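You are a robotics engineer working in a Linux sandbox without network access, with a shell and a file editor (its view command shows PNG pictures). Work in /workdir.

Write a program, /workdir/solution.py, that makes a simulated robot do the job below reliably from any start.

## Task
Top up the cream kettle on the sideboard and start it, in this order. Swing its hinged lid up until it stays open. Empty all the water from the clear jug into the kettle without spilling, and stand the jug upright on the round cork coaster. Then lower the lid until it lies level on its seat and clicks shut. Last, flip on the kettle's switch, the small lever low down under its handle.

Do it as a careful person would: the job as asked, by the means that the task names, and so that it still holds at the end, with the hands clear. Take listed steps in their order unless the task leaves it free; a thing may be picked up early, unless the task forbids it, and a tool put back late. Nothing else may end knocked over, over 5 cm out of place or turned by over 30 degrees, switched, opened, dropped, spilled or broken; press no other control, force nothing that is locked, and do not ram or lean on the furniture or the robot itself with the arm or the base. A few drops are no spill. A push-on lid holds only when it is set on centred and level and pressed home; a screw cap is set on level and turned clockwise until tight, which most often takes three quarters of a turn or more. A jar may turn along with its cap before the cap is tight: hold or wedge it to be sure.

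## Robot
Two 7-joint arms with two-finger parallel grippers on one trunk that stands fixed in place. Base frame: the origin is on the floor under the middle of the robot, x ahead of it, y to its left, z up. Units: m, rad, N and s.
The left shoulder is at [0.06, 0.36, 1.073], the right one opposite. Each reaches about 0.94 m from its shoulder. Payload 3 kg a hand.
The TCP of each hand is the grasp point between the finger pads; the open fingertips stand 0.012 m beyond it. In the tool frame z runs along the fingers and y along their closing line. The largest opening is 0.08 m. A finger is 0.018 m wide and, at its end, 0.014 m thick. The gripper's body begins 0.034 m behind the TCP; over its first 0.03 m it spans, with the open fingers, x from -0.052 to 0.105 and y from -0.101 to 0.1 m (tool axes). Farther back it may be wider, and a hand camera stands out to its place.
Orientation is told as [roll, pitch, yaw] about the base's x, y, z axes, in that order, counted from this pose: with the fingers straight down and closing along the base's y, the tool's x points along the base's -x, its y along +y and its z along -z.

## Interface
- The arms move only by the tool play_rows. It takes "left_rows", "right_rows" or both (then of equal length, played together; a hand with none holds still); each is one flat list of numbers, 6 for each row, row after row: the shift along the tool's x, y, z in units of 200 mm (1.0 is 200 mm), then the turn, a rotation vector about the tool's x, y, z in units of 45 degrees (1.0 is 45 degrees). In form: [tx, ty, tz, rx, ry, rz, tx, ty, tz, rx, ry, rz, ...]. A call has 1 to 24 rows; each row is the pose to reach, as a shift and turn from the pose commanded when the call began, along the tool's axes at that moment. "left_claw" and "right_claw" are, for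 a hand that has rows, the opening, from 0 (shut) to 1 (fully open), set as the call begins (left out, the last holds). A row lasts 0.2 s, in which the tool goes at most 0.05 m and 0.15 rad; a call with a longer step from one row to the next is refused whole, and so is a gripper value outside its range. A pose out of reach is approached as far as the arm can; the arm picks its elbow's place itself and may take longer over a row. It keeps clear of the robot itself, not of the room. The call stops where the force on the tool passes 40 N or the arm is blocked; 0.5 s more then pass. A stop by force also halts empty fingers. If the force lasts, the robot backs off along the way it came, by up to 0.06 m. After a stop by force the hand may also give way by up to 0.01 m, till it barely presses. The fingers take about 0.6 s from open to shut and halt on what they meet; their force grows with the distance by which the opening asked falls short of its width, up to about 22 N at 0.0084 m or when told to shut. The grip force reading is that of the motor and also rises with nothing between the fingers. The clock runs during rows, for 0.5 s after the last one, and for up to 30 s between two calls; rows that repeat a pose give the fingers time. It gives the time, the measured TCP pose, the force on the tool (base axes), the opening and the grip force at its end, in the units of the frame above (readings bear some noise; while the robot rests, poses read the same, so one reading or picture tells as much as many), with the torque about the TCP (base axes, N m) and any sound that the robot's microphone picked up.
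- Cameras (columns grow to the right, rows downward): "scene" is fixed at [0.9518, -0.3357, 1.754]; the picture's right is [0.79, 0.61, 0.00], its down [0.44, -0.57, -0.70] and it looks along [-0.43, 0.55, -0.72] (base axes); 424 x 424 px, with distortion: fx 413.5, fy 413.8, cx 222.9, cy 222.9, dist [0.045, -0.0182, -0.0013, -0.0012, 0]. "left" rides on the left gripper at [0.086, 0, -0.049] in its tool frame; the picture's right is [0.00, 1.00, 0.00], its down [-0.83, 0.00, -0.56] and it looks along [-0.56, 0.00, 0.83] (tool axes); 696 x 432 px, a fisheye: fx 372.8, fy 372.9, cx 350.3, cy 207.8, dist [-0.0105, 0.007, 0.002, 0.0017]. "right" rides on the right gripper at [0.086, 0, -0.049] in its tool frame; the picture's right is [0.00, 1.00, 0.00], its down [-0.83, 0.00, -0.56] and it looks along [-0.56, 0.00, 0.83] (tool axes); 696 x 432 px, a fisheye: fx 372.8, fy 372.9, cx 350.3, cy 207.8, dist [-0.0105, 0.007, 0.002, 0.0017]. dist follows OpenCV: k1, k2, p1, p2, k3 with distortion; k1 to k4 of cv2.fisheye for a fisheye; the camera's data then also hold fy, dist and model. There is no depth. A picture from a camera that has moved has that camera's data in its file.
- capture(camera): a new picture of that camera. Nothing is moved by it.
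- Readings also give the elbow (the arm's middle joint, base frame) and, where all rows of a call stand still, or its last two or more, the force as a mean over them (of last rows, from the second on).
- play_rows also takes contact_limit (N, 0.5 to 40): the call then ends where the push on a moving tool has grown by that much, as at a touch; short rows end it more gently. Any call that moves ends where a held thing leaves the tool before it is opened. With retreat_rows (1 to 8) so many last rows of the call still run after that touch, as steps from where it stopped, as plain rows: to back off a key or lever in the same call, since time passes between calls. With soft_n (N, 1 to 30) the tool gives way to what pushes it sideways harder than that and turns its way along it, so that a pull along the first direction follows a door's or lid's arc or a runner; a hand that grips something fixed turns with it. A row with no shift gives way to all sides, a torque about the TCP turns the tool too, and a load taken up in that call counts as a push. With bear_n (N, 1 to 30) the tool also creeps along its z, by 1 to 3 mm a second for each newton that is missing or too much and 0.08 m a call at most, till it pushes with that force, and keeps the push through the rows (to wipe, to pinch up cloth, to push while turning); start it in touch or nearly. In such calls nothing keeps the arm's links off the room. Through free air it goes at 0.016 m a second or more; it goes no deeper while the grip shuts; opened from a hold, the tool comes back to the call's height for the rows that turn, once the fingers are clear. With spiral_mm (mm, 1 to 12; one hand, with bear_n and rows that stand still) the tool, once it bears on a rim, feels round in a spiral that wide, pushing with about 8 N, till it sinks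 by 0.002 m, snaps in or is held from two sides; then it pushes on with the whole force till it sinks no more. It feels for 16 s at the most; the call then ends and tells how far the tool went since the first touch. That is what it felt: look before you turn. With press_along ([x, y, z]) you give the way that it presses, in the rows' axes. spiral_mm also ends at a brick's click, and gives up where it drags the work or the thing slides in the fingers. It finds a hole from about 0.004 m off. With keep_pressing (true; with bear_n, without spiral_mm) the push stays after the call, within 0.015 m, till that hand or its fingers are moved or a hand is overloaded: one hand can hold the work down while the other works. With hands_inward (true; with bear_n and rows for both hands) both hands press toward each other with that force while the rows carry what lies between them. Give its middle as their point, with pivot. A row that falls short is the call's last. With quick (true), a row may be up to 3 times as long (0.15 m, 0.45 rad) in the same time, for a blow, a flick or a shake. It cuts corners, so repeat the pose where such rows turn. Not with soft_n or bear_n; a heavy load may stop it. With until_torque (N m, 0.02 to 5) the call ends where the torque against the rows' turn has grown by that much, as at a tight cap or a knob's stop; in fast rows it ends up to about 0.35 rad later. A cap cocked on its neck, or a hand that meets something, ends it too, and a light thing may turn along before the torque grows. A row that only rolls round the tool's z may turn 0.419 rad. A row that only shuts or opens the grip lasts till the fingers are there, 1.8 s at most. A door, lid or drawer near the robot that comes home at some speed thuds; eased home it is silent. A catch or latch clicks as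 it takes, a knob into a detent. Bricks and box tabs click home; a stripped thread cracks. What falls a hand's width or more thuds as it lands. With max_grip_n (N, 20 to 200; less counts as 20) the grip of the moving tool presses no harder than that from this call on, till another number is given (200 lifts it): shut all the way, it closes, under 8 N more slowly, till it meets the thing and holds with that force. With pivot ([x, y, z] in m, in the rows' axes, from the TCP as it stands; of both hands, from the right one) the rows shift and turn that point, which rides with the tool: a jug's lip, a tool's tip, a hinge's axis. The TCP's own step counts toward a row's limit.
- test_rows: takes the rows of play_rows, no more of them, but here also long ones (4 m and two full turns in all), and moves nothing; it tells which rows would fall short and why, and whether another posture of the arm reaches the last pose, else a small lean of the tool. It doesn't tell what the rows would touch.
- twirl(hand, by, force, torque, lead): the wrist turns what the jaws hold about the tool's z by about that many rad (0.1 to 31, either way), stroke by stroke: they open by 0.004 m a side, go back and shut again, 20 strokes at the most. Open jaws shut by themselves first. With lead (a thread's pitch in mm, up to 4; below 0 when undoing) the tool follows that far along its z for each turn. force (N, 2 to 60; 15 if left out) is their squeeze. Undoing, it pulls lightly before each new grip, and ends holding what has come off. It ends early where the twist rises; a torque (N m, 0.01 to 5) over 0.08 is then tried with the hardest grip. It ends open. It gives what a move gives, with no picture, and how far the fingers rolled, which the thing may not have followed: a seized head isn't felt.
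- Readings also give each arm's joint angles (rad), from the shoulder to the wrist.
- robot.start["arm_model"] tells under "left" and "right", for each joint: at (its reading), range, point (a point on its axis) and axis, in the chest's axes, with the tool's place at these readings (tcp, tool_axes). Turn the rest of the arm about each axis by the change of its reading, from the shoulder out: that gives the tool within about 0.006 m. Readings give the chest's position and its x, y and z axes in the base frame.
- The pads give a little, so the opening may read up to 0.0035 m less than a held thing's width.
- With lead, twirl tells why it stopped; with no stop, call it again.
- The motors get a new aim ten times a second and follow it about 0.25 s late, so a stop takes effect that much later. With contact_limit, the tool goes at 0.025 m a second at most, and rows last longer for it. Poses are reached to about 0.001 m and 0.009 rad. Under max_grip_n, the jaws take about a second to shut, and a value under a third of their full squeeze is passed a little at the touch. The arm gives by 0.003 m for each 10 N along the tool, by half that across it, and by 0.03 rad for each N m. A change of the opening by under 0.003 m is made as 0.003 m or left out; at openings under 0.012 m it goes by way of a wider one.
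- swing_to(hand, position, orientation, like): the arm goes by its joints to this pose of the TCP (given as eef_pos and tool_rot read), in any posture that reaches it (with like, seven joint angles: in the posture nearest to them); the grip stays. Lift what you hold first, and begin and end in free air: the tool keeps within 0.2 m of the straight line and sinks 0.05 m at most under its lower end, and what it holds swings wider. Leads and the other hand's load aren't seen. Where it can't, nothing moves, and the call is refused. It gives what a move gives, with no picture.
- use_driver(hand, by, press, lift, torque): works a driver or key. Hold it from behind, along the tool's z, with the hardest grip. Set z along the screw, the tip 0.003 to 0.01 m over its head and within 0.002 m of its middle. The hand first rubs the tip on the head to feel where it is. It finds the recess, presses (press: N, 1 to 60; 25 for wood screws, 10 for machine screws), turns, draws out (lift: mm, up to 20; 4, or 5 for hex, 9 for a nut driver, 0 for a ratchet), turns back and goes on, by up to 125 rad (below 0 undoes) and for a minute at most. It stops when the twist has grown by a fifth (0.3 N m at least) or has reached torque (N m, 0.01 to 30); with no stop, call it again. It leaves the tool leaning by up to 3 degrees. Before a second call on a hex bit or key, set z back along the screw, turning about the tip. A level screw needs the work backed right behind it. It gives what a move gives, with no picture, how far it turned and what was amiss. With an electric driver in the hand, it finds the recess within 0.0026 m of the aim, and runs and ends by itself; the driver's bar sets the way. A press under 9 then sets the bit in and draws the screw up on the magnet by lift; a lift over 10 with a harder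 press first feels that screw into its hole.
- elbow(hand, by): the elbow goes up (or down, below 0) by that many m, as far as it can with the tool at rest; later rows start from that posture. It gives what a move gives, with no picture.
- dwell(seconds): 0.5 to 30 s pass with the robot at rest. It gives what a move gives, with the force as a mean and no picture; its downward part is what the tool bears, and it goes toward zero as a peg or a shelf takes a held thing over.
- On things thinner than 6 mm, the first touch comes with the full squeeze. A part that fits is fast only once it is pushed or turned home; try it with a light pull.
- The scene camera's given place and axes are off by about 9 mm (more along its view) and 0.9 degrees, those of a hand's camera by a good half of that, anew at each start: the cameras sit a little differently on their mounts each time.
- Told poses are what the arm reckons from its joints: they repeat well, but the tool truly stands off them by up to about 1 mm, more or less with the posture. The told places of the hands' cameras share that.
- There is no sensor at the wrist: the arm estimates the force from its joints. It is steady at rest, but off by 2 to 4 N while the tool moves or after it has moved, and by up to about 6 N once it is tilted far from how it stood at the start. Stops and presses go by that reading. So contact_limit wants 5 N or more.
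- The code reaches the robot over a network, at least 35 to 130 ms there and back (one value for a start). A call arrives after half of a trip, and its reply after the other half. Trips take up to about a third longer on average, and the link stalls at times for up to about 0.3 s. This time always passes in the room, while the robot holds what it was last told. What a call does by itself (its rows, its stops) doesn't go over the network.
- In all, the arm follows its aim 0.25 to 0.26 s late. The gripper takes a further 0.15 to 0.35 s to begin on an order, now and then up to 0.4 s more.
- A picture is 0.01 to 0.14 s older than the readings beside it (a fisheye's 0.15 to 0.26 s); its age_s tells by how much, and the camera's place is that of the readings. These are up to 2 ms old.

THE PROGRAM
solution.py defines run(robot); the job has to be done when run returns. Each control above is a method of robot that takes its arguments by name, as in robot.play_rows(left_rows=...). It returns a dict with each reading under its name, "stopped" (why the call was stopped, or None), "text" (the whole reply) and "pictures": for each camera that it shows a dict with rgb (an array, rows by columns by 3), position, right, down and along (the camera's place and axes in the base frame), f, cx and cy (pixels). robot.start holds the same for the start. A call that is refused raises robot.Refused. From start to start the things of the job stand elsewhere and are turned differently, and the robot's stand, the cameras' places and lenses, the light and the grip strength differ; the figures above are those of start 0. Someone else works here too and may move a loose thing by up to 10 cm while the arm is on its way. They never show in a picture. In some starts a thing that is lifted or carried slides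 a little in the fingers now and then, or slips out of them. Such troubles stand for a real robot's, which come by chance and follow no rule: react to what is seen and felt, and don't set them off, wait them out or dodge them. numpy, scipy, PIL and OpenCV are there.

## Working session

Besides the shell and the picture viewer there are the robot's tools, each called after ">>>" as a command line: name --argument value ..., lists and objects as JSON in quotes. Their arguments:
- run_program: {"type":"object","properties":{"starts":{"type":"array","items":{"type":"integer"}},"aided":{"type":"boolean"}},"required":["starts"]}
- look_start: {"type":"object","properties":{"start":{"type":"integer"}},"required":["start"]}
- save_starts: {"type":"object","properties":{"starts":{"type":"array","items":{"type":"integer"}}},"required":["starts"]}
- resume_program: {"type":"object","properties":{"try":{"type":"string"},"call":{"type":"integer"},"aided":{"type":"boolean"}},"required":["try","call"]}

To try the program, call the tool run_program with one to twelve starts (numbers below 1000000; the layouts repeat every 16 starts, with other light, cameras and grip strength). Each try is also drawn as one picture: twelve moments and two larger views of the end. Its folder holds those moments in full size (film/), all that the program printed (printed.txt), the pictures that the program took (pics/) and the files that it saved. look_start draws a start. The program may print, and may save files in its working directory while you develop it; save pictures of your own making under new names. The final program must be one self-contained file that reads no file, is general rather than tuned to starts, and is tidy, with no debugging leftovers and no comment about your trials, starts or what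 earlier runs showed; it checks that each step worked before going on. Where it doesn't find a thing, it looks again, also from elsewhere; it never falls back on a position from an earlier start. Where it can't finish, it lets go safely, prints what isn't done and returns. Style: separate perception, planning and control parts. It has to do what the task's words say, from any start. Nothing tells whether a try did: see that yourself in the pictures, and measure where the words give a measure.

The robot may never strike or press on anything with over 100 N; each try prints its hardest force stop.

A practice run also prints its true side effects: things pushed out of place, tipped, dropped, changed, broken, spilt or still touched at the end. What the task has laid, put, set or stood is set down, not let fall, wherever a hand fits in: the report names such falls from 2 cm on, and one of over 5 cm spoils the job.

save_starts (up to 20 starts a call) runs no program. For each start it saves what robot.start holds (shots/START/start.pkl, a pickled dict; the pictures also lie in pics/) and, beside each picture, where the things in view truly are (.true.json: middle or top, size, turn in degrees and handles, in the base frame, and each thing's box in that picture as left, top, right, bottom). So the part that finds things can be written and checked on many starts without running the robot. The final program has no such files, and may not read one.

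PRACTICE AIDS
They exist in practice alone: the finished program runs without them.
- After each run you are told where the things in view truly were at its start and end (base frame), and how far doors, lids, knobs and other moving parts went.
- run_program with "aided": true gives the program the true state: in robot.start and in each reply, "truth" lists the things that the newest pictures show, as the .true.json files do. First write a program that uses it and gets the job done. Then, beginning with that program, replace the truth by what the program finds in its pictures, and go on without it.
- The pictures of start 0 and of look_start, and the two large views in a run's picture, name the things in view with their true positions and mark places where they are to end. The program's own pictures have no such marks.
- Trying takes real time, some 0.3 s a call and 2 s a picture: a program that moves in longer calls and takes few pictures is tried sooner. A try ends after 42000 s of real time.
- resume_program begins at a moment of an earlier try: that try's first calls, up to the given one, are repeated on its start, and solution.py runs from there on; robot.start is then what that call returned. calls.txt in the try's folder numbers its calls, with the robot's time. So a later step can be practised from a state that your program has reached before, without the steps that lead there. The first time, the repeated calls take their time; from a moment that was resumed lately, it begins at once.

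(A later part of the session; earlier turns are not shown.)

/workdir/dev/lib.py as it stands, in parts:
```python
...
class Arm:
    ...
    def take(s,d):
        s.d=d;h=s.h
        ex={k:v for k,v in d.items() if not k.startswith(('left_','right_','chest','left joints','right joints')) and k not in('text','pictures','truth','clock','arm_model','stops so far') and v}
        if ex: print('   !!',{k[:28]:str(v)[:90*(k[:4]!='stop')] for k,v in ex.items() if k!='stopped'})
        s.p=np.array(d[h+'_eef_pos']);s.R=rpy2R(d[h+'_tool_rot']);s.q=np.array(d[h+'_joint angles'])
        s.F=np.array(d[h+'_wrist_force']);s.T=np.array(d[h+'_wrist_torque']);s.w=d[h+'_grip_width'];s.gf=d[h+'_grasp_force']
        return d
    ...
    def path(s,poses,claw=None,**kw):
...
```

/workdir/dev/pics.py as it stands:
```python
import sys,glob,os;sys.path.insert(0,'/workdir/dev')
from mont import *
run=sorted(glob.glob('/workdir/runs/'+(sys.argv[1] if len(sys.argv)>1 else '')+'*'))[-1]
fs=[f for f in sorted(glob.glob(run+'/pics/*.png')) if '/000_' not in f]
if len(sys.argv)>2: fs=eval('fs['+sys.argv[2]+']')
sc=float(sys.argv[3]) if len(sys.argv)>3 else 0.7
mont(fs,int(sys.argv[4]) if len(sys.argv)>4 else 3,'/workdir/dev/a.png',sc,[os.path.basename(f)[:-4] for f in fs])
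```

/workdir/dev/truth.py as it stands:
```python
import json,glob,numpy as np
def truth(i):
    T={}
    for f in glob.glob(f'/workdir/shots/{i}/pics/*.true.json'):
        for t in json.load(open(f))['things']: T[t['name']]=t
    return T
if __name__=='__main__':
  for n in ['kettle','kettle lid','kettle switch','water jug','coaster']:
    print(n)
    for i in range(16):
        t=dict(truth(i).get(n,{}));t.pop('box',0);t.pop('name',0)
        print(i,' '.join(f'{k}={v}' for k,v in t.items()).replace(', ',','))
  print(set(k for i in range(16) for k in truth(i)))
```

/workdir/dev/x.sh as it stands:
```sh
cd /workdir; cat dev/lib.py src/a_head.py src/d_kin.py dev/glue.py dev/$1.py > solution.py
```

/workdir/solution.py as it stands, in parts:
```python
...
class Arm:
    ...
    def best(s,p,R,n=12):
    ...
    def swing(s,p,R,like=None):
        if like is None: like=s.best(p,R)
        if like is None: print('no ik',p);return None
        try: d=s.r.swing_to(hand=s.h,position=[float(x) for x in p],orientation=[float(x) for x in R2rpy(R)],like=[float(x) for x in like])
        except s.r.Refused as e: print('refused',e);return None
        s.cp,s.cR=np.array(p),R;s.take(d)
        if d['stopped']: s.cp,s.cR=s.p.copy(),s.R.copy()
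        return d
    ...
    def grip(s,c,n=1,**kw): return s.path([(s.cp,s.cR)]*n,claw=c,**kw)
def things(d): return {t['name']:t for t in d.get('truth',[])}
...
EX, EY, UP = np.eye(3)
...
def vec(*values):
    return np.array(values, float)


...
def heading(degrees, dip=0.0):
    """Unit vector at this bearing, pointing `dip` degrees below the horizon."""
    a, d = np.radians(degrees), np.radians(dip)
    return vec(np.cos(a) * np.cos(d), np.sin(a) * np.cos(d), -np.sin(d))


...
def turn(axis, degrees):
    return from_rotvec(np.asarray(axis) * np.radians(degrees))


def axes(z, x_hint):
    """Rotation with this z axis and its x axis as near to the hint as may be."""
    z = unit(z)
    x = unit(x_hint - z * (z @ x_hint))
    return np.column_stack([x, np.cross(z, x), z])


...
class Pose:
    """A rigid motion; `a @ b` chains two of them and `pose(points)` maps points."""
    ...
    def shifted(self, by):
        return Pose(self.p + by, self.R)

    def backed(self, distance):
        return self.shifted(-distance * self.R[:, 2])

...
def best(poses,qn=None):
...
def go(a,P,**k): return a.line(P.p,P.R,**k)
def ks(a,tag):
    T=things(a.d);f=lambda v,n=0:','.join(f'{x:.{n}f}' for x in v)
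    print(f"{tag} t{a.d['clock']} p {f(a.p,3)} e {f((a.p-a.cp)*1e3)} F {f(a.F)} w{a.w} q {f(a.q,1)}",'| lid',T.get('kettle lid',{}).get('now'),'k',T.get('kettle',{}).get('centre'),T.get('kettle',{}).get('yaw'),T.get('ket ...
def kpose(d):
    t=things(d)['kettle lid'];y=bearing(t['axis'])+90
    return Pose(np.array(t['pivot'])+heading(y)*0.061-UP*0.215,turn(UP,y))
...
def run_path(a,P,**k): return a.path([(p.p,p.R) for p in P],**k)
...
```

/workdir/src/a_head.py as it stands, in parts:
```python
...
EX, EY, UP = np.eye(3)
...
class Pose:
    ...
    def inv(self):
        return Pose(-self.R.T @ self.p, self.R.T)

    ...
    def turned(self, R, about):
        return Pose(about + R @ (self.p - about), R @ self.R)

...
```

View /workdir/runs/013_start0/film.png

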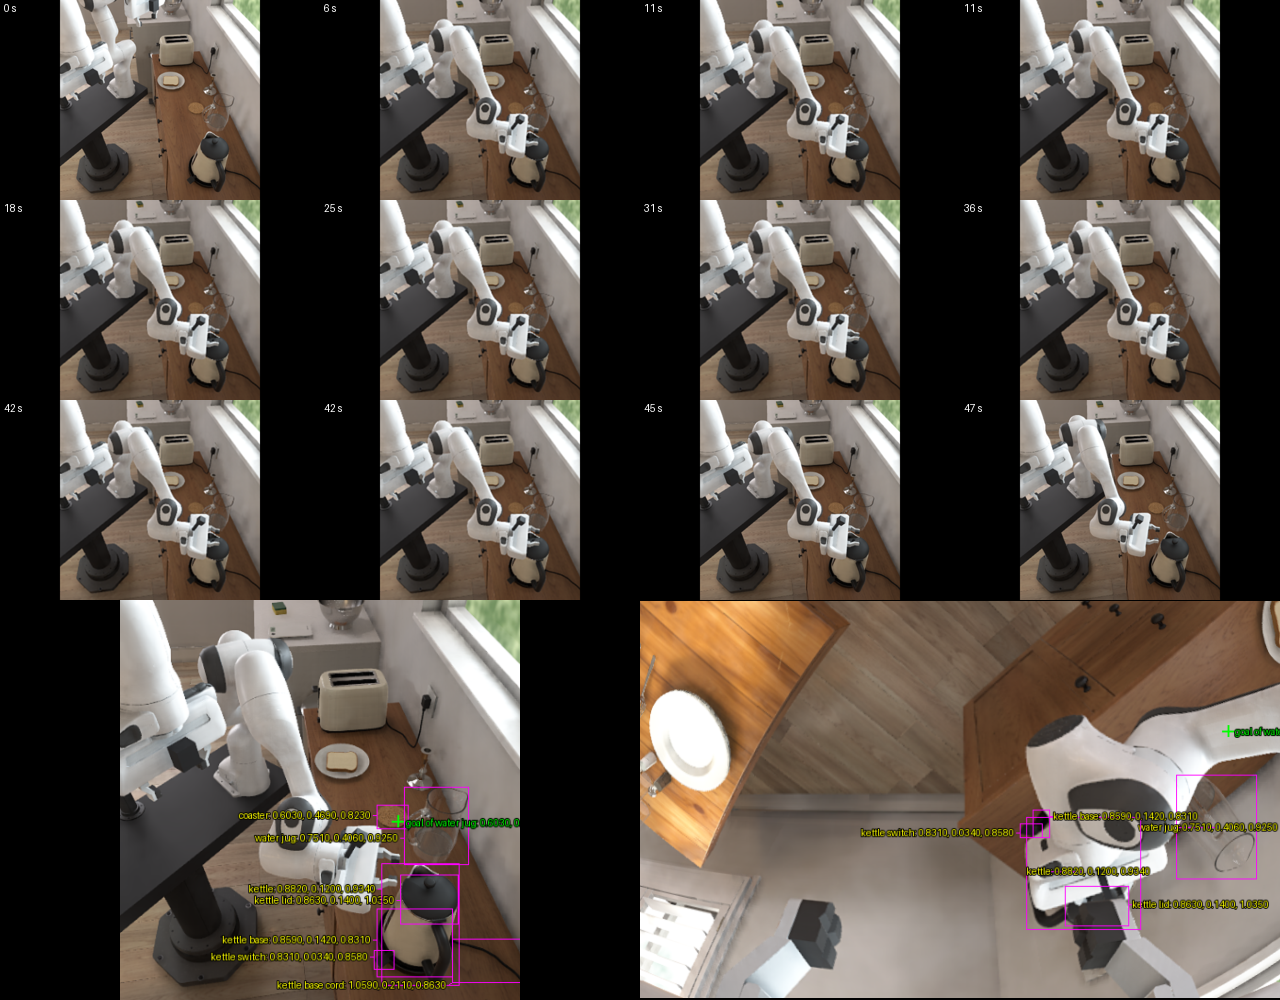

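View /workdir/runs/013_start0/film/04_18s.png

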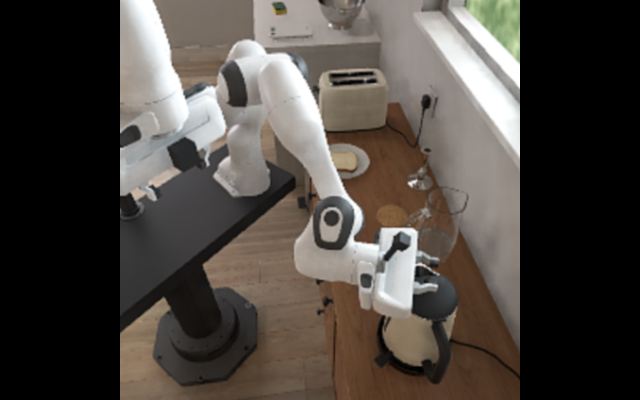

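```bash
cd /workdir; for r in 007 008 009 010 011 012; do echo == $r; cut -c1-170 runs/${r}_*/printed.txt | sed 's/array//g; s/  */ /g' | grep -i "lid" | sed 's/ q [-0-9.,]*//' | head -30; done; cat dev/e4.py; cat dev/e6.py
```

```text
== 007
== 008
pre t6.8 p 0.821,0.181,1.116 e -0,0,-0 F -0,-2,-2 w0.0441 | lid -0.0 k [0.881, 0.12, 0.934] -45.0 0 sw 0.0
at t9.0 p 0.850,0.152,1.058 e -0,-0,-0 F -2,-3,-3 w0.0441 | lid -0.0 k [0.881, 0.12, 0.934] -45.0 0 sw 0.0
grip t10.3 p 0.849,0.152,1.058 e -1,-0,-0 F -4,-3,-3 w0.0231 | lid 0.0 k [0.881, 0.12, 0.934] -45.0 0 sw 0.0
1 t11.0 p 0.850,0.152,1.058 e -0,0,-1 F -4,-2,-5 w0.0231 | lid 0.0 k [0.882, 0.12, 0.934] -45.0 0 sw 0.0
2 t11.8 p 0.850,0.151,1.058 e -0,0,-2 F -2,-2,-9 w0.0231 | lid 0.1 k [0.882, 0.12, 0.934] -45.0 0 sw 0.0
3 t12.6 p 0.851,0.150,1.064 e -0,-1,3 F 3,-5,-6 w0.0231 | lid 5.1 k [0.881, 0.12, 0.934] -45.0 0 sw 0.0
4 t13.3 p 0.852,0.150,1.066 e 0,-0,3 F -3,-2,-5 w0.0231 | lid 6.1 k [0.882, 0.12, 0.934] -45.0 0 sw 0.0
6 t14.1 p 0.852,0.150,1.066 e -0,0,-0 F -3,-1,-4 w0.0231 | lid 6.1 k [0.882, 0.12, 0.934] -45.0 0 sw 0.0
10 t15.1 p 0.853,0.149,1.071 e -0,0,0 F -3,-0,-4 w0.0231 | lid 10.3 k [0.882, 0.12, 0.934] -45.0 0 sw 0.0
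20 t16.4 p 0.858,0.144,1.082 e -1,1,-0 F -1,0,-2 w0.0231 | lid 19.9 k [0.882, 0.12, 0.934] -45.0 0 sw 0.0
30 t17.9 p 0.865,0.137,1.093 e -1,1,0 F 0,-0,-0 w0.0231 | lid 30.3 k [0.882, 0.12, 0.934] -45.0 0 sw 0.0
40 t19.3 p 0.872,0.130,1.101 e -1,1,1 F -1,1,-1 w0.0231 | lid 40.2 k [0.882, 0.12, 0.934] -45.0 0 sw 0.0
rel t20.6 p 0.873,0.129,1.101 e -0,-0,0 F -0,-1,-2 w0.0441 | lid 2.8 k [0.882, 0.12, 0.934] -45.0 0 sw 0.0
later t24.1 p 0.873,0.129,1.101 e -0,-0,0 F -0,-1,-2 w0.0441 | lid 2.8 k [0.882, 0.12, 0.934] -45.0 0 sw 0.0
== 009
== 010
grip t6.2 p 0.812,0.190,1.058 e 0,0,0 F 0,3,0 w0.0228 | lid 0.0 k [0.846, 0.156, 0.934] -45.0 0 sw 0.0
52 t11.6 p 0.846,0.155,1.109 e 0,0,-1 F -0,4,-3 w0.0228 | lid 53.9 k [0.846, 0.155, 0.934] -45.0 0 sw 0.0
rel t12.7 p 0.846,0.155,1.111 e 0,0,0 F -0,1,0 w0.0398 | lid 2.9 k [0.846, 0.155, 0.934] -45.0 0 sw 0.0
later t15.3 p 0.846,0.156,1.110 e 0,0,-0 F -0,1,-0 w0.0398 | lid 2.9 k [0.846, 0.155, 0.934] -45.0 0 sw 0.0
grip t19.6 p 0.813,0.189,1.062 e 0,0,-0 F 0,3,-0 w0.0228 | lid 2.8 k [0.846, 0.156, 0.934] -45.0 0 sw 0.0
60 t25.0 p 0.853,0.148,1.113 e -0,0,-1 F 0,2,-4 w0.0228 | lid 61.7 k [0.846, 0.155, 0.934] -45.0 0 sw 0.0
rel t26.6 p 0.854,0.148,1.113 e 0,0,-1 F -1,1,-1 w0.0398 | lid 2.9 k [0.846, 0.155, 0.934] -45.0 0 sw 0.0
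later t29.2 p 0.854,0.148,1.113 e 0,0,-1 F -1,1,-1 w0.0398 | lid 2.9 k [0.846, 0.155, 0.934] -45.0 0 sw 0.0
grip t33.5 p 0.813,0.189,1.062 e 0,0,0 F 0,2,-0 w0.0228 | lid 2.9 k [0.846, 0.155, 0.934] -45.0 0 sw 0.0
68 t38.8 p 0.862,0.140,1.115 e 0,0,-1 F -2,3,-5 w0.0228 | lid 70.7 k [0.846, 0.155, 0.934] -45.0 0 sw 0.0
rel t40.4 p 0.862,0.140,1.115 e 0,-0,-1 F -2,1,-1 w0.0398 | lid 2.9 k [0.846, 0.155, 0.934] -45.0 0 sw 0.0
later t43.0 p 0.862,0.140,1.115 e 0,0,-1 F -2,1,-1 w0.0398 | lid 2.9 k [0.846, 0.155, 0.934] -45.0 0 sw 0.0
grip t48.4 p 0.813,0.189,1.063 e -0,0,1 F -0,-0,-0 w0.0228 | lid 2.9 k [0.846, 0.155, 0.934] -45.0 0 sw 0.0
76 t53.8 p 0.869,0.132,1.115 e -0,0,-1 F -3,3,-3 w0.0229 | lid 78.4 k [0.846, 0.155, 0.934] -45.0 0 sw 0.0
rel t55.2 p 0.869,0.132,1.117 e -0,0,0 F -2,2,-1 w0.0399 | lid 78.7 k [0.846, 0.155, 0.934] -45.0 0 sw 0.0
later t57.7 p 0.869,0.132,1.116 e -0,0,0 F -2,1,-1 w0.0399 | lid 78.6 k [0.846, 0.155, 0.934] -45.0 0 sw 0.0
away t58.8 p 0.853,0.149,1.170 e 0,1,-1 F 0,-1,0 w0.0399 | lid 82.0 k [0.846, 0.155, 0.934] -45.0 0 sw 0.0
== 011
== 012
end t198.1 p 0.874,0.107,1.142 e -0,-2,2 F 0,-1,-2 w0.0 | lid 2.8 k [0.88, 0.117, 0.934] -40.0 0 sw 0.0
end t199.1 p 0.839,0.143,1.140 e 0,-1,0 F -1,-2,-2 w0.0 | lid 2.8 k [0.88, 0.117, 0.934] -40.0 0 sw 0.0
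def run(robot):
    a=Arm(robot);J,h=jug(robot.start);s=np.cross(UP,h)
    def dw(tag): a.take(robot.dwell(seconds=1.));js(a,tag)
    J,h=jug(a.d);s=np.cross(UP,h)
    p=J+h*0.103+UP*0.12
    R=rv(s*np.radians(10))@rv(UP*np.radians(-13))@rv(h*np.radians(15))@frame(-s,UP)
    z=R[:,2];a.line(p-z*0.002,v=0.01,claw=0.42);print(a.d['text']);a.line(p-z*0.002,v=0.01);dw('at handle');robot.capture(camera='left')
    a.grip(0);dw('gripped')
    p=a.cp
    a.line(p+UP*0.03,v=0.01);dw('lifted')
    a.line(p+UP*0.06,v=0.01);dw('lifted')
    a.line(p+UP*0.2,v=0.01);dw('lifted');robot.capture(camera='scene');robot.capture(camera='left')
    for t in (20,40,60,70,40,0):
        a.line(a.cp,rv(-s*np.radians(t))@R,w=0.07);dw(f'tilt{t}')
        if t==70: robot.capture(camera='scene');robot.capture(camera='left')
def run(robot):
    a=Arm(robot);K=kpose(robot.start)
    a.line(a.cp+UP*0.08+hd(135)*0.04,claw=0)
    def seq(sg):
        P=lift_path(K,0,0,sg);return [P[0].shifted(UP*0.15+K.R[:,1]*0.05)]+P
    for sg in (1,-1): print(sg,best(seq(sg),a.q))
    sg=max((1,-1),key=lambda s:best(seq(s),a.q)[0])
    P=seq(sg);a.swing(P[0].p,P[0].R,best(P,a.q)[1])
    for i,(dx,dz) in enumerate([(0,0),(1,0),(2,0),(3,0),(-2,0),(0,1),(0,2),(0,3),(0,4),(0,-1.5),(2,2),(0,0)]):
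        P=lift_path(K,dx*1e-3,dz*1e-3,sg,82 if i==11 else 50)
        go(a,P[0].shifted(K.R[:,0]*0.012+UP*0.015));go(a,P[0].shifted(K.R[:,0]*0.012),v=0.005);go(a,P[0],v=0.003)
        if i==0: robot.capture(camera='left');robot.capture(camera='scene')
        out=[]
        for part in (P[:1],P[1:6],P[6:12],P[12:18],P[18:]):
            run_path(a,part);T=things(a.d);out.append(f"{T['kettle lid']['now']}/{(K.inv(T['kettle lid']['pivot'])[0]+0.061)*1e3:.1f}/{(K.R.T@a.F)[0]:.0f}")
        print(dx,dz,' '.join(out))
        if i<11:
            if T['kettle lid']['now']>10: run_path(a,P[:5:-2])
            a.line(a.cp+K.R[:,0]*0.03)
    ks(a,'end');a.line(a.cp+K.R[:,0]*0.05);ks(a,'end')
```

```bash
cd /workdir; ls runs/007*/pics runs/008*/pics runs/009*/pics runs/010*/pics| grep png | tr '\n' ' '; cat dev/mont.py; python3 dev/pics.py 007 :6 0.9 2
```

```text
000_left.png 000_right.png 000_scene.png 014_left.png 016_left.png 023_scene.png 024_left.png 030_scene.png 031_left.png 000_left.png 000_right.png 000_scene.png 004_left.png 006_left.png 019_left.png 020_right.png 000_left.png 000_right.png 000_scene.png 034_scene.png import cv2,numpy as np,sys
def mont(files,cols,out,scale=1.0,labels=None):
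    ims=[cv2.imread(f) if isinstance(f,str) else f for f in files]
    ims=[cv2.resize(i,None,fx=scale,fy=scale,interpolation=cv2.INTER_AREA if scale<1 else cv2.INTER_CUBIC) for i in ims]
    h=max(i.shape[0] for i in ims);w=max(i.shape[1] for i in ims)
    rows=(len(ims)+cols-1)//cols
    M=np.zeros((rows*h,cols*w,3),np.uint8)
    for k,i in enumerate(ims):
        i=i.copy()
        cv2.putText(i,str(labels[k] if labels else k),(4,16),0,0.55,(0,0,255),2)
        M[k//cols*h:k//cols*h+i.shape[0],k%cols*w:k%cols*w+i.shape[1]]=i
    cv2.imwrite(out,M)ls: cannot access 'runs/009*/pics': No such file or directory
```

View /workdir/dev/a.png

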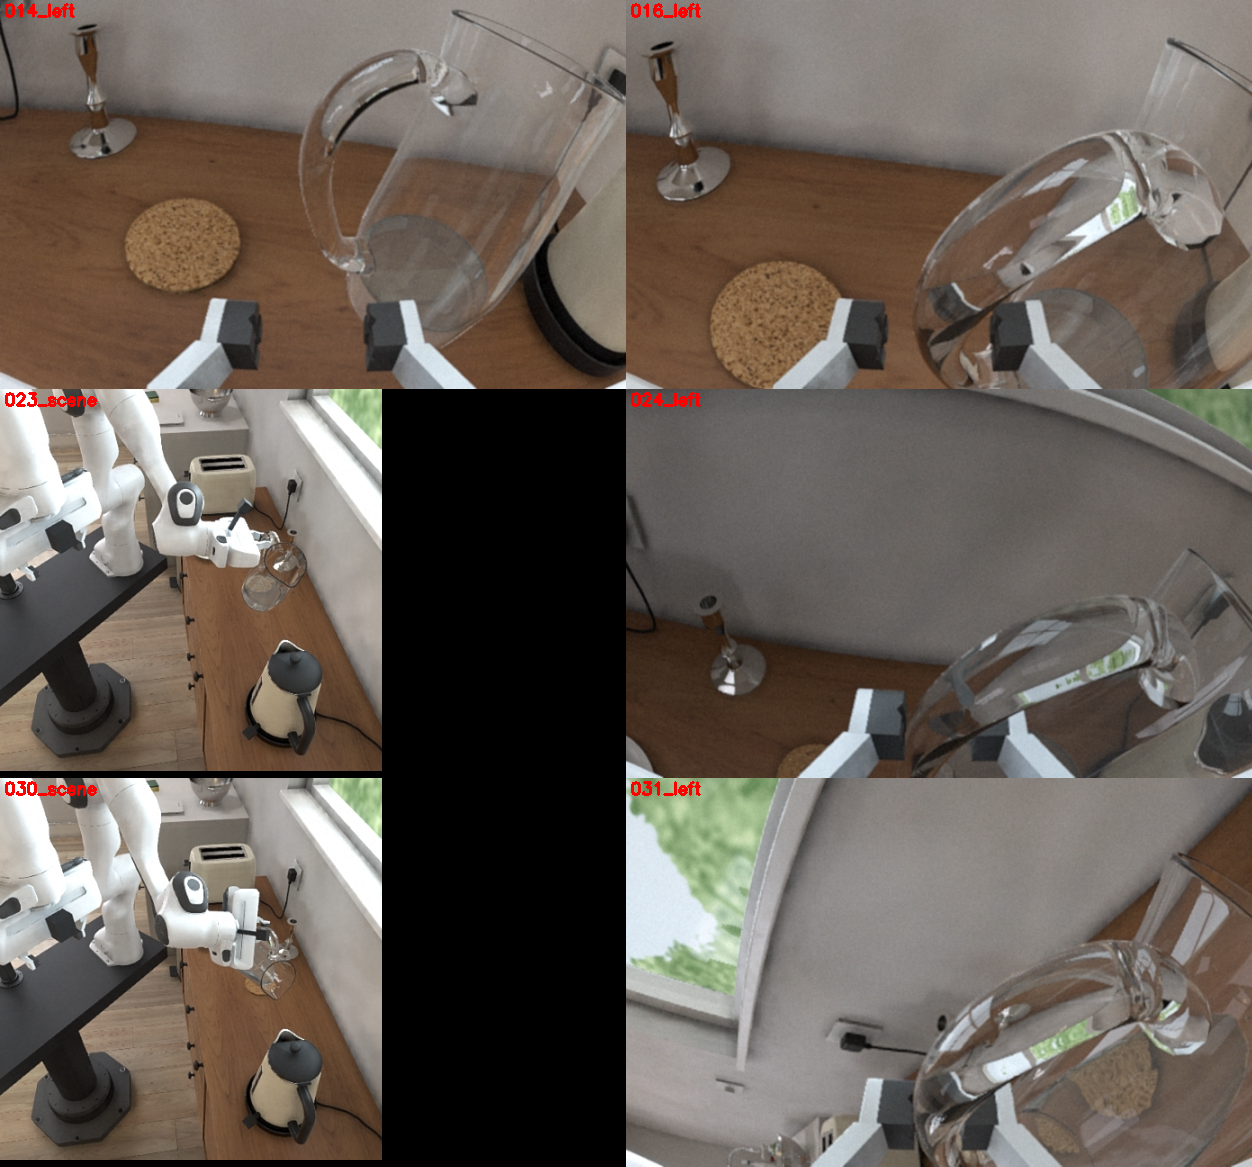

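```bash
cd /workdir; python3 dev/pics.py 008 :4 0.9 2
```

```text
(no output)
```

View /workdir/dev/a.png

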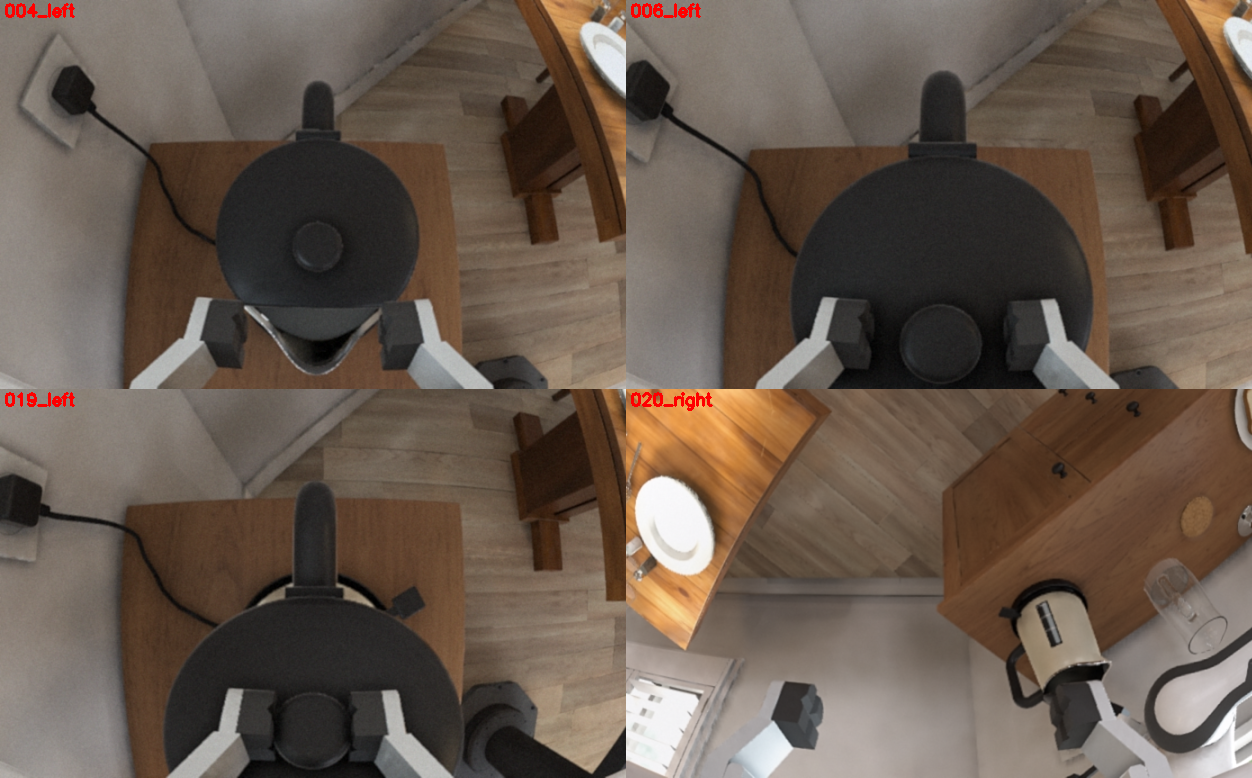

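```bash
cd /workdir; tail -22 runs/010*/solution.py; cat > dev/e7.py <<'EOF'
KN=vec(0.0135,0,0.238)
def kgrip(K,ang,dip,sg,depth,up,psi=0):
    k=H+turn(EY,-ang)@(KN-H);z=heading(180,dip);u=heading(180,dip-90)
    return K@Pose(k-z*depth+u*up,axes(z,UP*sg))
def run(robot):
    a=Arm(robot);K=kpose(robot.start)
    for sg in (1,-1):
        f=lambda t,d=0.004:kgrip(K,t,45,sg,d,0.004)
        hi=f(0).backed(0.05).shifted(UP*0.15+K.R[:,0]*0.03)
        m,q,q1=best([hi]+[f(t) for t in range(0,66,5)],a.q);print(sg,round(m,2),q1)
        a.swing(hi.p,hi.R,q)
        for d in (0.003,0.005,0.007):
            now=things(a.d)['kettle lid']['now']
            go(a,f(now,d).backed(0.04),claw=0.5);go(a,f(now,d),v=0.01)
            a.grip(0)
            run_path(a,[f(t,d) for t in np.linspace(3,64,24)]);ks(a,d)
            a.grip(0.45);ks(a,'rel')
            if things(a.d)['kettle lid']['now']>30: robot.capture(camera='right')
            go(a,f(64,d).backed(0.06))
        go(a,hi)
EOF
bash dev/x.sh e7
```

```text
def ks(a,tag):
    T=things(a.d);f=lambda v,n=0:','.join(f'{x:.{n}f}' for x in v)
    print(f"{tag} t{a.d['clock']} p {f(a.p,3)} e {f((a.p-a.cp)*1e3)} F {f(a.F)} w{a.w} q {f(a.q,1)}",'| lid',T.get('kettle lid',{}).get('now'),'k',T.get('kettle',{}).get('centre'),T.get('kettle',{}).get('yaw'),T.get('kettle',{}).get('tilt'),'sw',T.get('kettle switch',{}).get('now'))
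def kpose(d):
    t=things(d)['kettle lid'];y=bearing(t['axis'])+90
    return Pose(np.array(t['pivot'])+heading(y)*0.061-UP*0.215,turn(UP,y))
def run(robot):
    a=Arm(robot);K=kpose(robot.start);H=vec(-0.061,0,0.215)
    def knob(ang,dip,sg=-1):
        p=H+turn(EY,-ang)@(vec(0.017,0,0.238)-H)
        return K@Pose(p,axes(heading(180,dip),UP*sg))
    g=knob(0,45);pre=g.backed(0.05)
    hi=pre.shifted(UP*0.1)
    m,q,q1=best([hi,pre,g,knob(20,48),knob(40,52),knob(70,62)],a.q);print(m,q,q1)
    a.swing(hi.p,hi.R,q)
    for top,dip in ((52,50),(60,54),(68,60),(76,66)):
        go(a,pre,claw=0.5);go(a,knob(things(a.d)['kettle lid']['now'],45),v=0.01);a.grip(0);ks(a,'grip')
        a.path([(P.p,P.R) for P in [knob(t,45+(dip-45)*t/top) for t in np.linspace(3,top,24)]]);ks(a,top)
        a.grip(0.5);ks(a,'rel');a.take(robot.dwell(seconds=2));ks(a,'later')
        if things(a.d)['kettle lid']['now']>30: break
    robot.capture(camera='scene')
    go(a,Pose(a.cp,a.cR).backed(0.06));ks(a,'away')
```

>>> run_program --starts '[0]' --aided true

```text
start 0: the program ran to its end; ended at 84 s after 40 calls; force stops 0; side effects: none; picture: runs/014_start0/film.png
truly, at the start (base frame, m): kettle lid middle [0.862, 0.14, 1.035], turned to -0.0 degrees (shut 0.0, open 82.0); water jug middle [0.751, 0.406, 0.925], turned -123.0 degrees; kettle middle [0.881, 0.12, 0.934], turned -45.0 degrees; coaster middle [0.603, 0.469, 0.823], turned 126.0 degrees; kettle switch middle [0.83, 0.035, 0.858], turned to 0.0 degrees (shut 0.0, open 14.0)
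truly, at the end (base frame, m): kettle lid middle [0.862, 0.14, 1.038], turned to 2.8 degrees (shut 0.0, open 82.0); water jug middle [0.751, 0.406, 0.925], turned -123.0 degrees; kettle middle [0.882, 0.12, 0.934], turned -45.0 degrees; coaster middle [0.603, 0.469, 0.823], turned 126.0 degrees; kettle switch middle [0.83, 0.035, 0.858], turned to 0.0 degrees (shut 0.0, open 14.0); kettle base plug middle [1.119, 0.221, 1.02], turned -45.0 degrees; kettle base middle [0.859, 0.142, 0.831], turned -45.0 degrees
truly, parts that move: kettle lid turns from 0 (shut) to 82 (open) degrees: -0 at the start, -0 to 64.7 on the way, 2.8 at the end; kettle switch turns from 0 (shut) to 14 (open) degrees: 0 at the start, 0 to 0 on the way, 0 at the end
1 0.21 [-0.333  1.175  1.263  0.978 -0.869  0.79  -3.434]
0.003 t15.1 p 0.894,0.107,1.118 e -1,0,1 F -3,-2,-2 w0.0231 q -0.3,1.2,1.2,1.0,-0.8,0.8,-3.4 | lid 64.7 k [0.881, 0.12, 0.934] -45.0 0 sw 0.0
rel t16.2 p 0.895,0.108,1.117 e 0,1,0 F 0,-2,-2 w0.0359 q -0.3,1.2,1.2,1.0,-0.8,0.8,-3.4 | lid 2.8 k [0.881, 0.12, 0.934] -45.0 0 sw 0.0
0.005 t26.3 p 0.893,0.108,1.118 e -1,0,-0 F -3,-2,-4 w0.0231 q -0.3,1.1,1.2,1.0,-0.8,0.8,-3.4 | lid 64.4 k [0.882, 0.12, 0.934] -45.0 0 sw 0.0
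rel t27.5 p 0.894,0.108,1.118 e -0,0,-0 F -0,-2,-3 w0.0361 q -0.3,1.2,1.2,1.0,-0.8,0.8,-3.4 | lid 2.8 k [0.882, 0.12, 0.934] -45.0 0 sw 0.0
0.007 t37.8 p 0.892,0.109,1.121 e -1,0,1 F -3,-2,2 w0.0231 q -0.3,1.1,1.2,1.0,-0.8,0.8,-3.4 | lid 64.5 k [0.882, 0.12, 0.934] -45.0 0 sw 0.0
rel t39.3 p 0.892,0.109,1.121 e -1,0,1 F -0,-2,-2 w0.0359 q -0.3,1.1,1.2,1.0,-0.8,0.8,-3.4 | lid 2.8 k [0.882, 0.12, 0.934] -45.0 0 sw 0.0
-1 0.44 [-0.313  1.118  1.161  0.99  -0.741  0.752 -0.328]
0.003 t57.3 p 0.894,0.107,1.117 e -1,0,0 F -4,-2,-1 w0.0231 q -0.3,1.1,1.1,1.0,-0.7,0.7,-0.3 | lid 64.2 k [0.882, 0.12, 0.934] -45.0 0 sw 0.0
rel t58.5 p 0.895,0.107,1.117 e -0,-0,-0 F -0,-1,-3 w0.0359 q -0.3,1.1,1.1,1.0,-0.7,0.7,-0.3 | lid 2.8 k [0.882, 0.12, 0.934] -45.0 0 sw 0.0
0.005 t68.9 p 0.893,0.108,1.118 e -1,-0,-0 F -1,-2,-4 w0.0231 q -0.3,1.1,1.1,1.0,-0.7,0.7,-0.3 | lid 64.5 k [0.882, 0.12, 0.934] -45.0 0 sw 0.0
rel t69.9 p 0.893,0.108,1.119 e -1,0,0 F -1,-2,-3 w0.0361 q -0.3,1.1,1.1,1.0,-0.7,0.7,-0.3 | lid 2.8 k [0.882, 0.12, 0.934] -45.0 0 sw 0.0
0.007 t80.3 p 0.893,0.109,1.121 e -0,0,1 F -2,-0,1 w0.0231 q -0.3,1.1,1.1,1.0,-0.6,0.7,-0.4 | lid 64.3 k [0.882, 0.12, 0.934] -45.0 0 sw 0.0
rel t81.5 p 0.893,0.109,1.120 e -0,0,-0 F -0,-1,-3 w0.0361 q -0.3,1.1,1.1,1.0,-0.6,0.7,-0.4 | lid 2.8 k [0.882, 0.12, 0.934] -45.0 0 sw 0.0
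```

```bash
cd /workdir; sed -i "s/if ex: print('   !!'/if ex and not getattr(s,'quiet',0): print('   !!'/" dev/lib.py; cat > dev/e8.py <<'EOF'
def run(robot):
    a=Arm(robot);K=kpose(robot.start);a.quiet=1
    for name,xh in (('-x',EY),('+y',EX)):
        f=lambda y,z:K@Pose((0.3,y,z),axes(-UP,xh))
        hi=f(0.22,0.4)
        m,q,q1=best([hi,f(0.22,-0.05)],a.q);print(name,round(m,2),q1)
        a.swing(hi.p,hi.R,q)
        go(a,f(0.16,0.03),claw=0);go(a,f(0.16,0.0),v=0.0013,contact_limit=5);print('top',K.inv(a.p),a.F)
        go(a,f(0.16,0.03));go(a,f(0.215,0.03));go(a,f(0.215,0.0),v=0.01);go(a,f(0.18,0.0),v=0.0015,contact_limit=5);e=K.inv(a.p)[1]-(0.009 if name=='-x' else 0.014);print('edge',e,a.F)
        for d in ((0.014,0.019,0.024,0.029,0.034,0.04,0.046,0.052) if name=='-x' else (0.035,0.06,0.08,0.09,0.097,0.104)):
            go(a,f(e+d,0.0),v=0.005);go(a,f(e+d,-0.025),v=0.005);r=go(a,f(e+d,-0.07),v=0.0019,contact_limit=5);print(d,round(K.inv(a.p)[2],4),a.F,bool(r['stopped']))
            go(a,f(e+d,-0.02))
        go(a,f(e+d,0.05));go(a,hi)
EOF
bash dev/x.sh e8
```

```text
(no output)
```

>>> run_program --starts '[0]' --aided true

```text
start 0: the program ran to its end; ended at 140 s after 74 calls; force stops 1, the hardest at 40 N; side effects: none; picture: runs/015_start0/film.png
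truly, at the start (base frame, m): kettle lid middle [0.862, 0.14, 1.035], turned to -0.0 degrees (shut 0.0, open 82.0); water jug middle [0.751, 0.406, 0.925], turned -123.0 degrees; kettle middle [0.881, 0.12, 0.934], turned -45.0 degrees; coaster middle [0.603, 0.469, 0.823], turned 126.0 degrees; kettle switch middle [0.83, 0.035, 0.858], turned to 0.0 degrees (shut 0.0, open 14.0)
truly, at the end (base frame, m): kettle lid middle [0.862, 0.14, 1.035], turned to -0.0 degrees (shut 0.0, open 82.0); water jug middle [0.751, 0.406, 0.925], turned -123.0 degrees; kettle middle [0.881, 0.12, 0.934], turned -45.0 degrees; coaster middle [0.603, 0.469, 0.823], turned 126.0 degrees; kettle switch middle [0.83, 0.035, 0.858], turned to 0.0 degrees (shut 0.0, open 14.0)
truly, parts that move: kettle lid turns from 0 (shut) to 82 (open) degrees: -0 at the start, -0 to -0 on the way, -0 at the end; kettle switch turns from 0 (shut) to 14 (open) degrees: 0 at the start, 0 to 0 on the way, 0 at the end; top sideboard drawer slides from 0 (shut) to 318 (open) mm: 0 at the start, 0 to 0 on the way, 0 at the end; right sideboard door turns from 0 (shut) to 108 (open) degrees: 0 at the start, 0 to 0 on the way, 0 at the end; middle sideboard drawer slides from 0 (shut) to 318 (open) mm: 0 at the start, 0 to 0 on the way, 0 at the end
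-x -0.5 [ 0.215  0.413  0.109  2.488 -0.179  0.247  1.275]
top [0.3   0.16  0.012] [ 1.4  0.2 -0.5]
edge 0.18085817074858812 [-0.8  0.5 -1.3]
0.014 -0.034 [ 0.1 -0.3  0.9] True
0.019 -0.0449 [0.6 1.7 0.5] True
0.024 -0.0449 [ 1.3 -0.3 -0.4] True
0.029 -0.0451 [-0.7  0.9  1.1] True
0.034 -0.0449 [ 0.5  0.4 -1. ] True
0.04 -0.0444 [ 0.8 -0.5 -0.7] True
0.046 -0.0451 [ 0.3  0.8 -1. ] True
0.052 -0.0698 [-0.3  0.4 -1.1] False
+y -0.5 [ 0.269  0.41   0.067  2.49  -0.112  0.243 -0.346]
top [0.3   0.16  0.013] [ 0.7  0.9 -0.9]
edge 0.18024223279194473 [-1.   0.2 -1.8]
0.035 -0.034 [-0.1  0.5 -1.5] True
0.06 -0.0343 [ 0.   1.6 -0.6] True
0.08 -0.034 [0.4 1.7 0.5] True
0.09 -0.0338 [ 0.5 -0.2 -1.3] True
0.097 -0.0395 [-0.2 -0.3  1.2] True
0.104 -0.0709 [-0.6  1.5 -0.1] False
```

```bash
cd /workdir; cat > dev/e7.py <<'EOF'
KN=vec(0.0135,0,0.238)
def kgrip(K,ang,psi,dl,depth,up,sg=1):
    g=Pose(KN+UP*up,axes(heading(180+psi,dl),UP*sg)).backed(depth)
    return K@g.turned(turn(EY,-ang),H)
def run(robot):
    a=Arm(robot);K=kpose(robot.start)
    T=K@Pose((0.0135,0,0.30),axes(heading(208,60),UP))
    m,q,q1=best([T.shifted(UP*0.1+K.R[:,0]*0.04),T],a.q)
    a.swing(T.p+UP*0.1+K.R[:,0]*0.04,T.R,q);go(a,T,claw=0);go(a,T.shifted(-UP*0.05),v=0.0021,contact_limit=5);print('knob top',K.inv(a.p)[2]-0.012*0.866-0.0045)
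    go(a,T.shifted(UP*0.1+K.R[:,0]*0.04))
    f=lambda t:kgrip(K,t,50,np.interp(t,[10,79],[14,-5]),0.006,0.006)
    hi=f(0).backed(0.04).shifted(UP*0.12)
    m,q,q1=best([hi,f(0).backed(0.04)]+[f(t) for t in range(1,80,6)],a.q);print(round(m,2),q1)
    a.swing(hi.p,hi.R,q)
    go(a,f(0).shifted(UP*0.04),claw=0.5);go(a,f(0),v=0.01);ks(a,'at');robot.capture(camera='left')
    a.grip(0);ks(a,'grip');o=[]
    for t in (1,2,3,4,5,7):
        go(a,f(t));o.append((a.F[2],things(a.d)['kettle lid']['now'],things(a.d)['kettle']['tilt']))
    print(np.array(o).T)
    run_path(a,[f(t) for t in np.linspace(8,79,24)]);ks(a,79)
    a.grip(0.5);ks(a,'rel')
    robot.capture(camera='scene');robot.capture(camera='left')
    go(a,Pose(a.cp,a.cR).backed(0.08),v=0.01);ks(a,'away');robot.capture(camera='left')
EOF
bash dev/x.sh e7; python3 - <<'EOF'
import sys;sys.path.insert(0,'dev')
from truth import *
for i in range(16):
    T=truth(i);k=np.array(T['kettle base']['centre'][:2]) if 'kettle base' in T else np.array(T['kettle']['centre'][:2])+[-.022,.022]
    R=np.array([[-1,1],[-1,-1]])/2**.5
    j=T['water jug'];y=np.radians(j['yaw']);J=np.array(j['centre'][:2])-0.025*np.array([np.cos(y),np.sin(y)])
    print(i,k,'jug',(R@(J-k)).round(3),'h',(j['yaw']-135+180)%360-180,'coaster',(R@(np.array(T['coaster']['centre'][:2])-k)).round(3))
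EOF
```

```text
0 [0.859 0.142] jug [ 0.268 -0.135] h 102.0 coaster [ 0.412 -0.05 ]
1 [0.859 0.142] jug [0.237 0.02 ] h 73.0 coaster [0.419 0.037]
2 [0.824 0.177] jug [ 0.268 -0.125] h -142.0 coaster [0.196 0.141]
3 [0.824 0.177] jug [0.282 0.089] h 83.0 coaster [ 0.458 -0.017]
4 [0.824 0.177] jug [ 0.229 -0.021] h -141.0 coaster [0.475 0.051]
5 [0.859 0.142] jug [0.325 0.098] h -137.0 coaster [ 0.499 -0.017]
6 [0.824 0.177] jug [ 0.386 -0.135] h -7.0 coaster [0.37  0.097]
7 [0.824 0.177] jug [0.233 0.095] h -151.0 coaster [0.455 0.075]
8 [0.859 0.213] jug [0.312 0.039] h -132.0 coaster [0.499 0.065]
9 [0.824 0.177] jug [0.247 0.079] h -77.0 coaster [ 0.363 -0.147]
10 [0.859 0.142] jug [ 0.29  -0.139] h 135.0 coaster [ 0.487 -0.015]
11 [0.824 0.177] jug [0.244 0.058] h 91.0 coaster [0.395 0.021]
12 [0.824 0.177] jug [ 0.221 -0.135] h -67.0 coaster [0.221 0.109]
13 [0.859 0.142] jug [0.233 0.108] h -151.0 coaster [0.461 0.068]
14 [0.859 0.142] jug [0.36  0.039] h 50.0 coaster [ 0.434 -0.139]
15 [0.859 0.213] jug [0.23  0.009] h -95.0 coaster [0.433 0.008]
```

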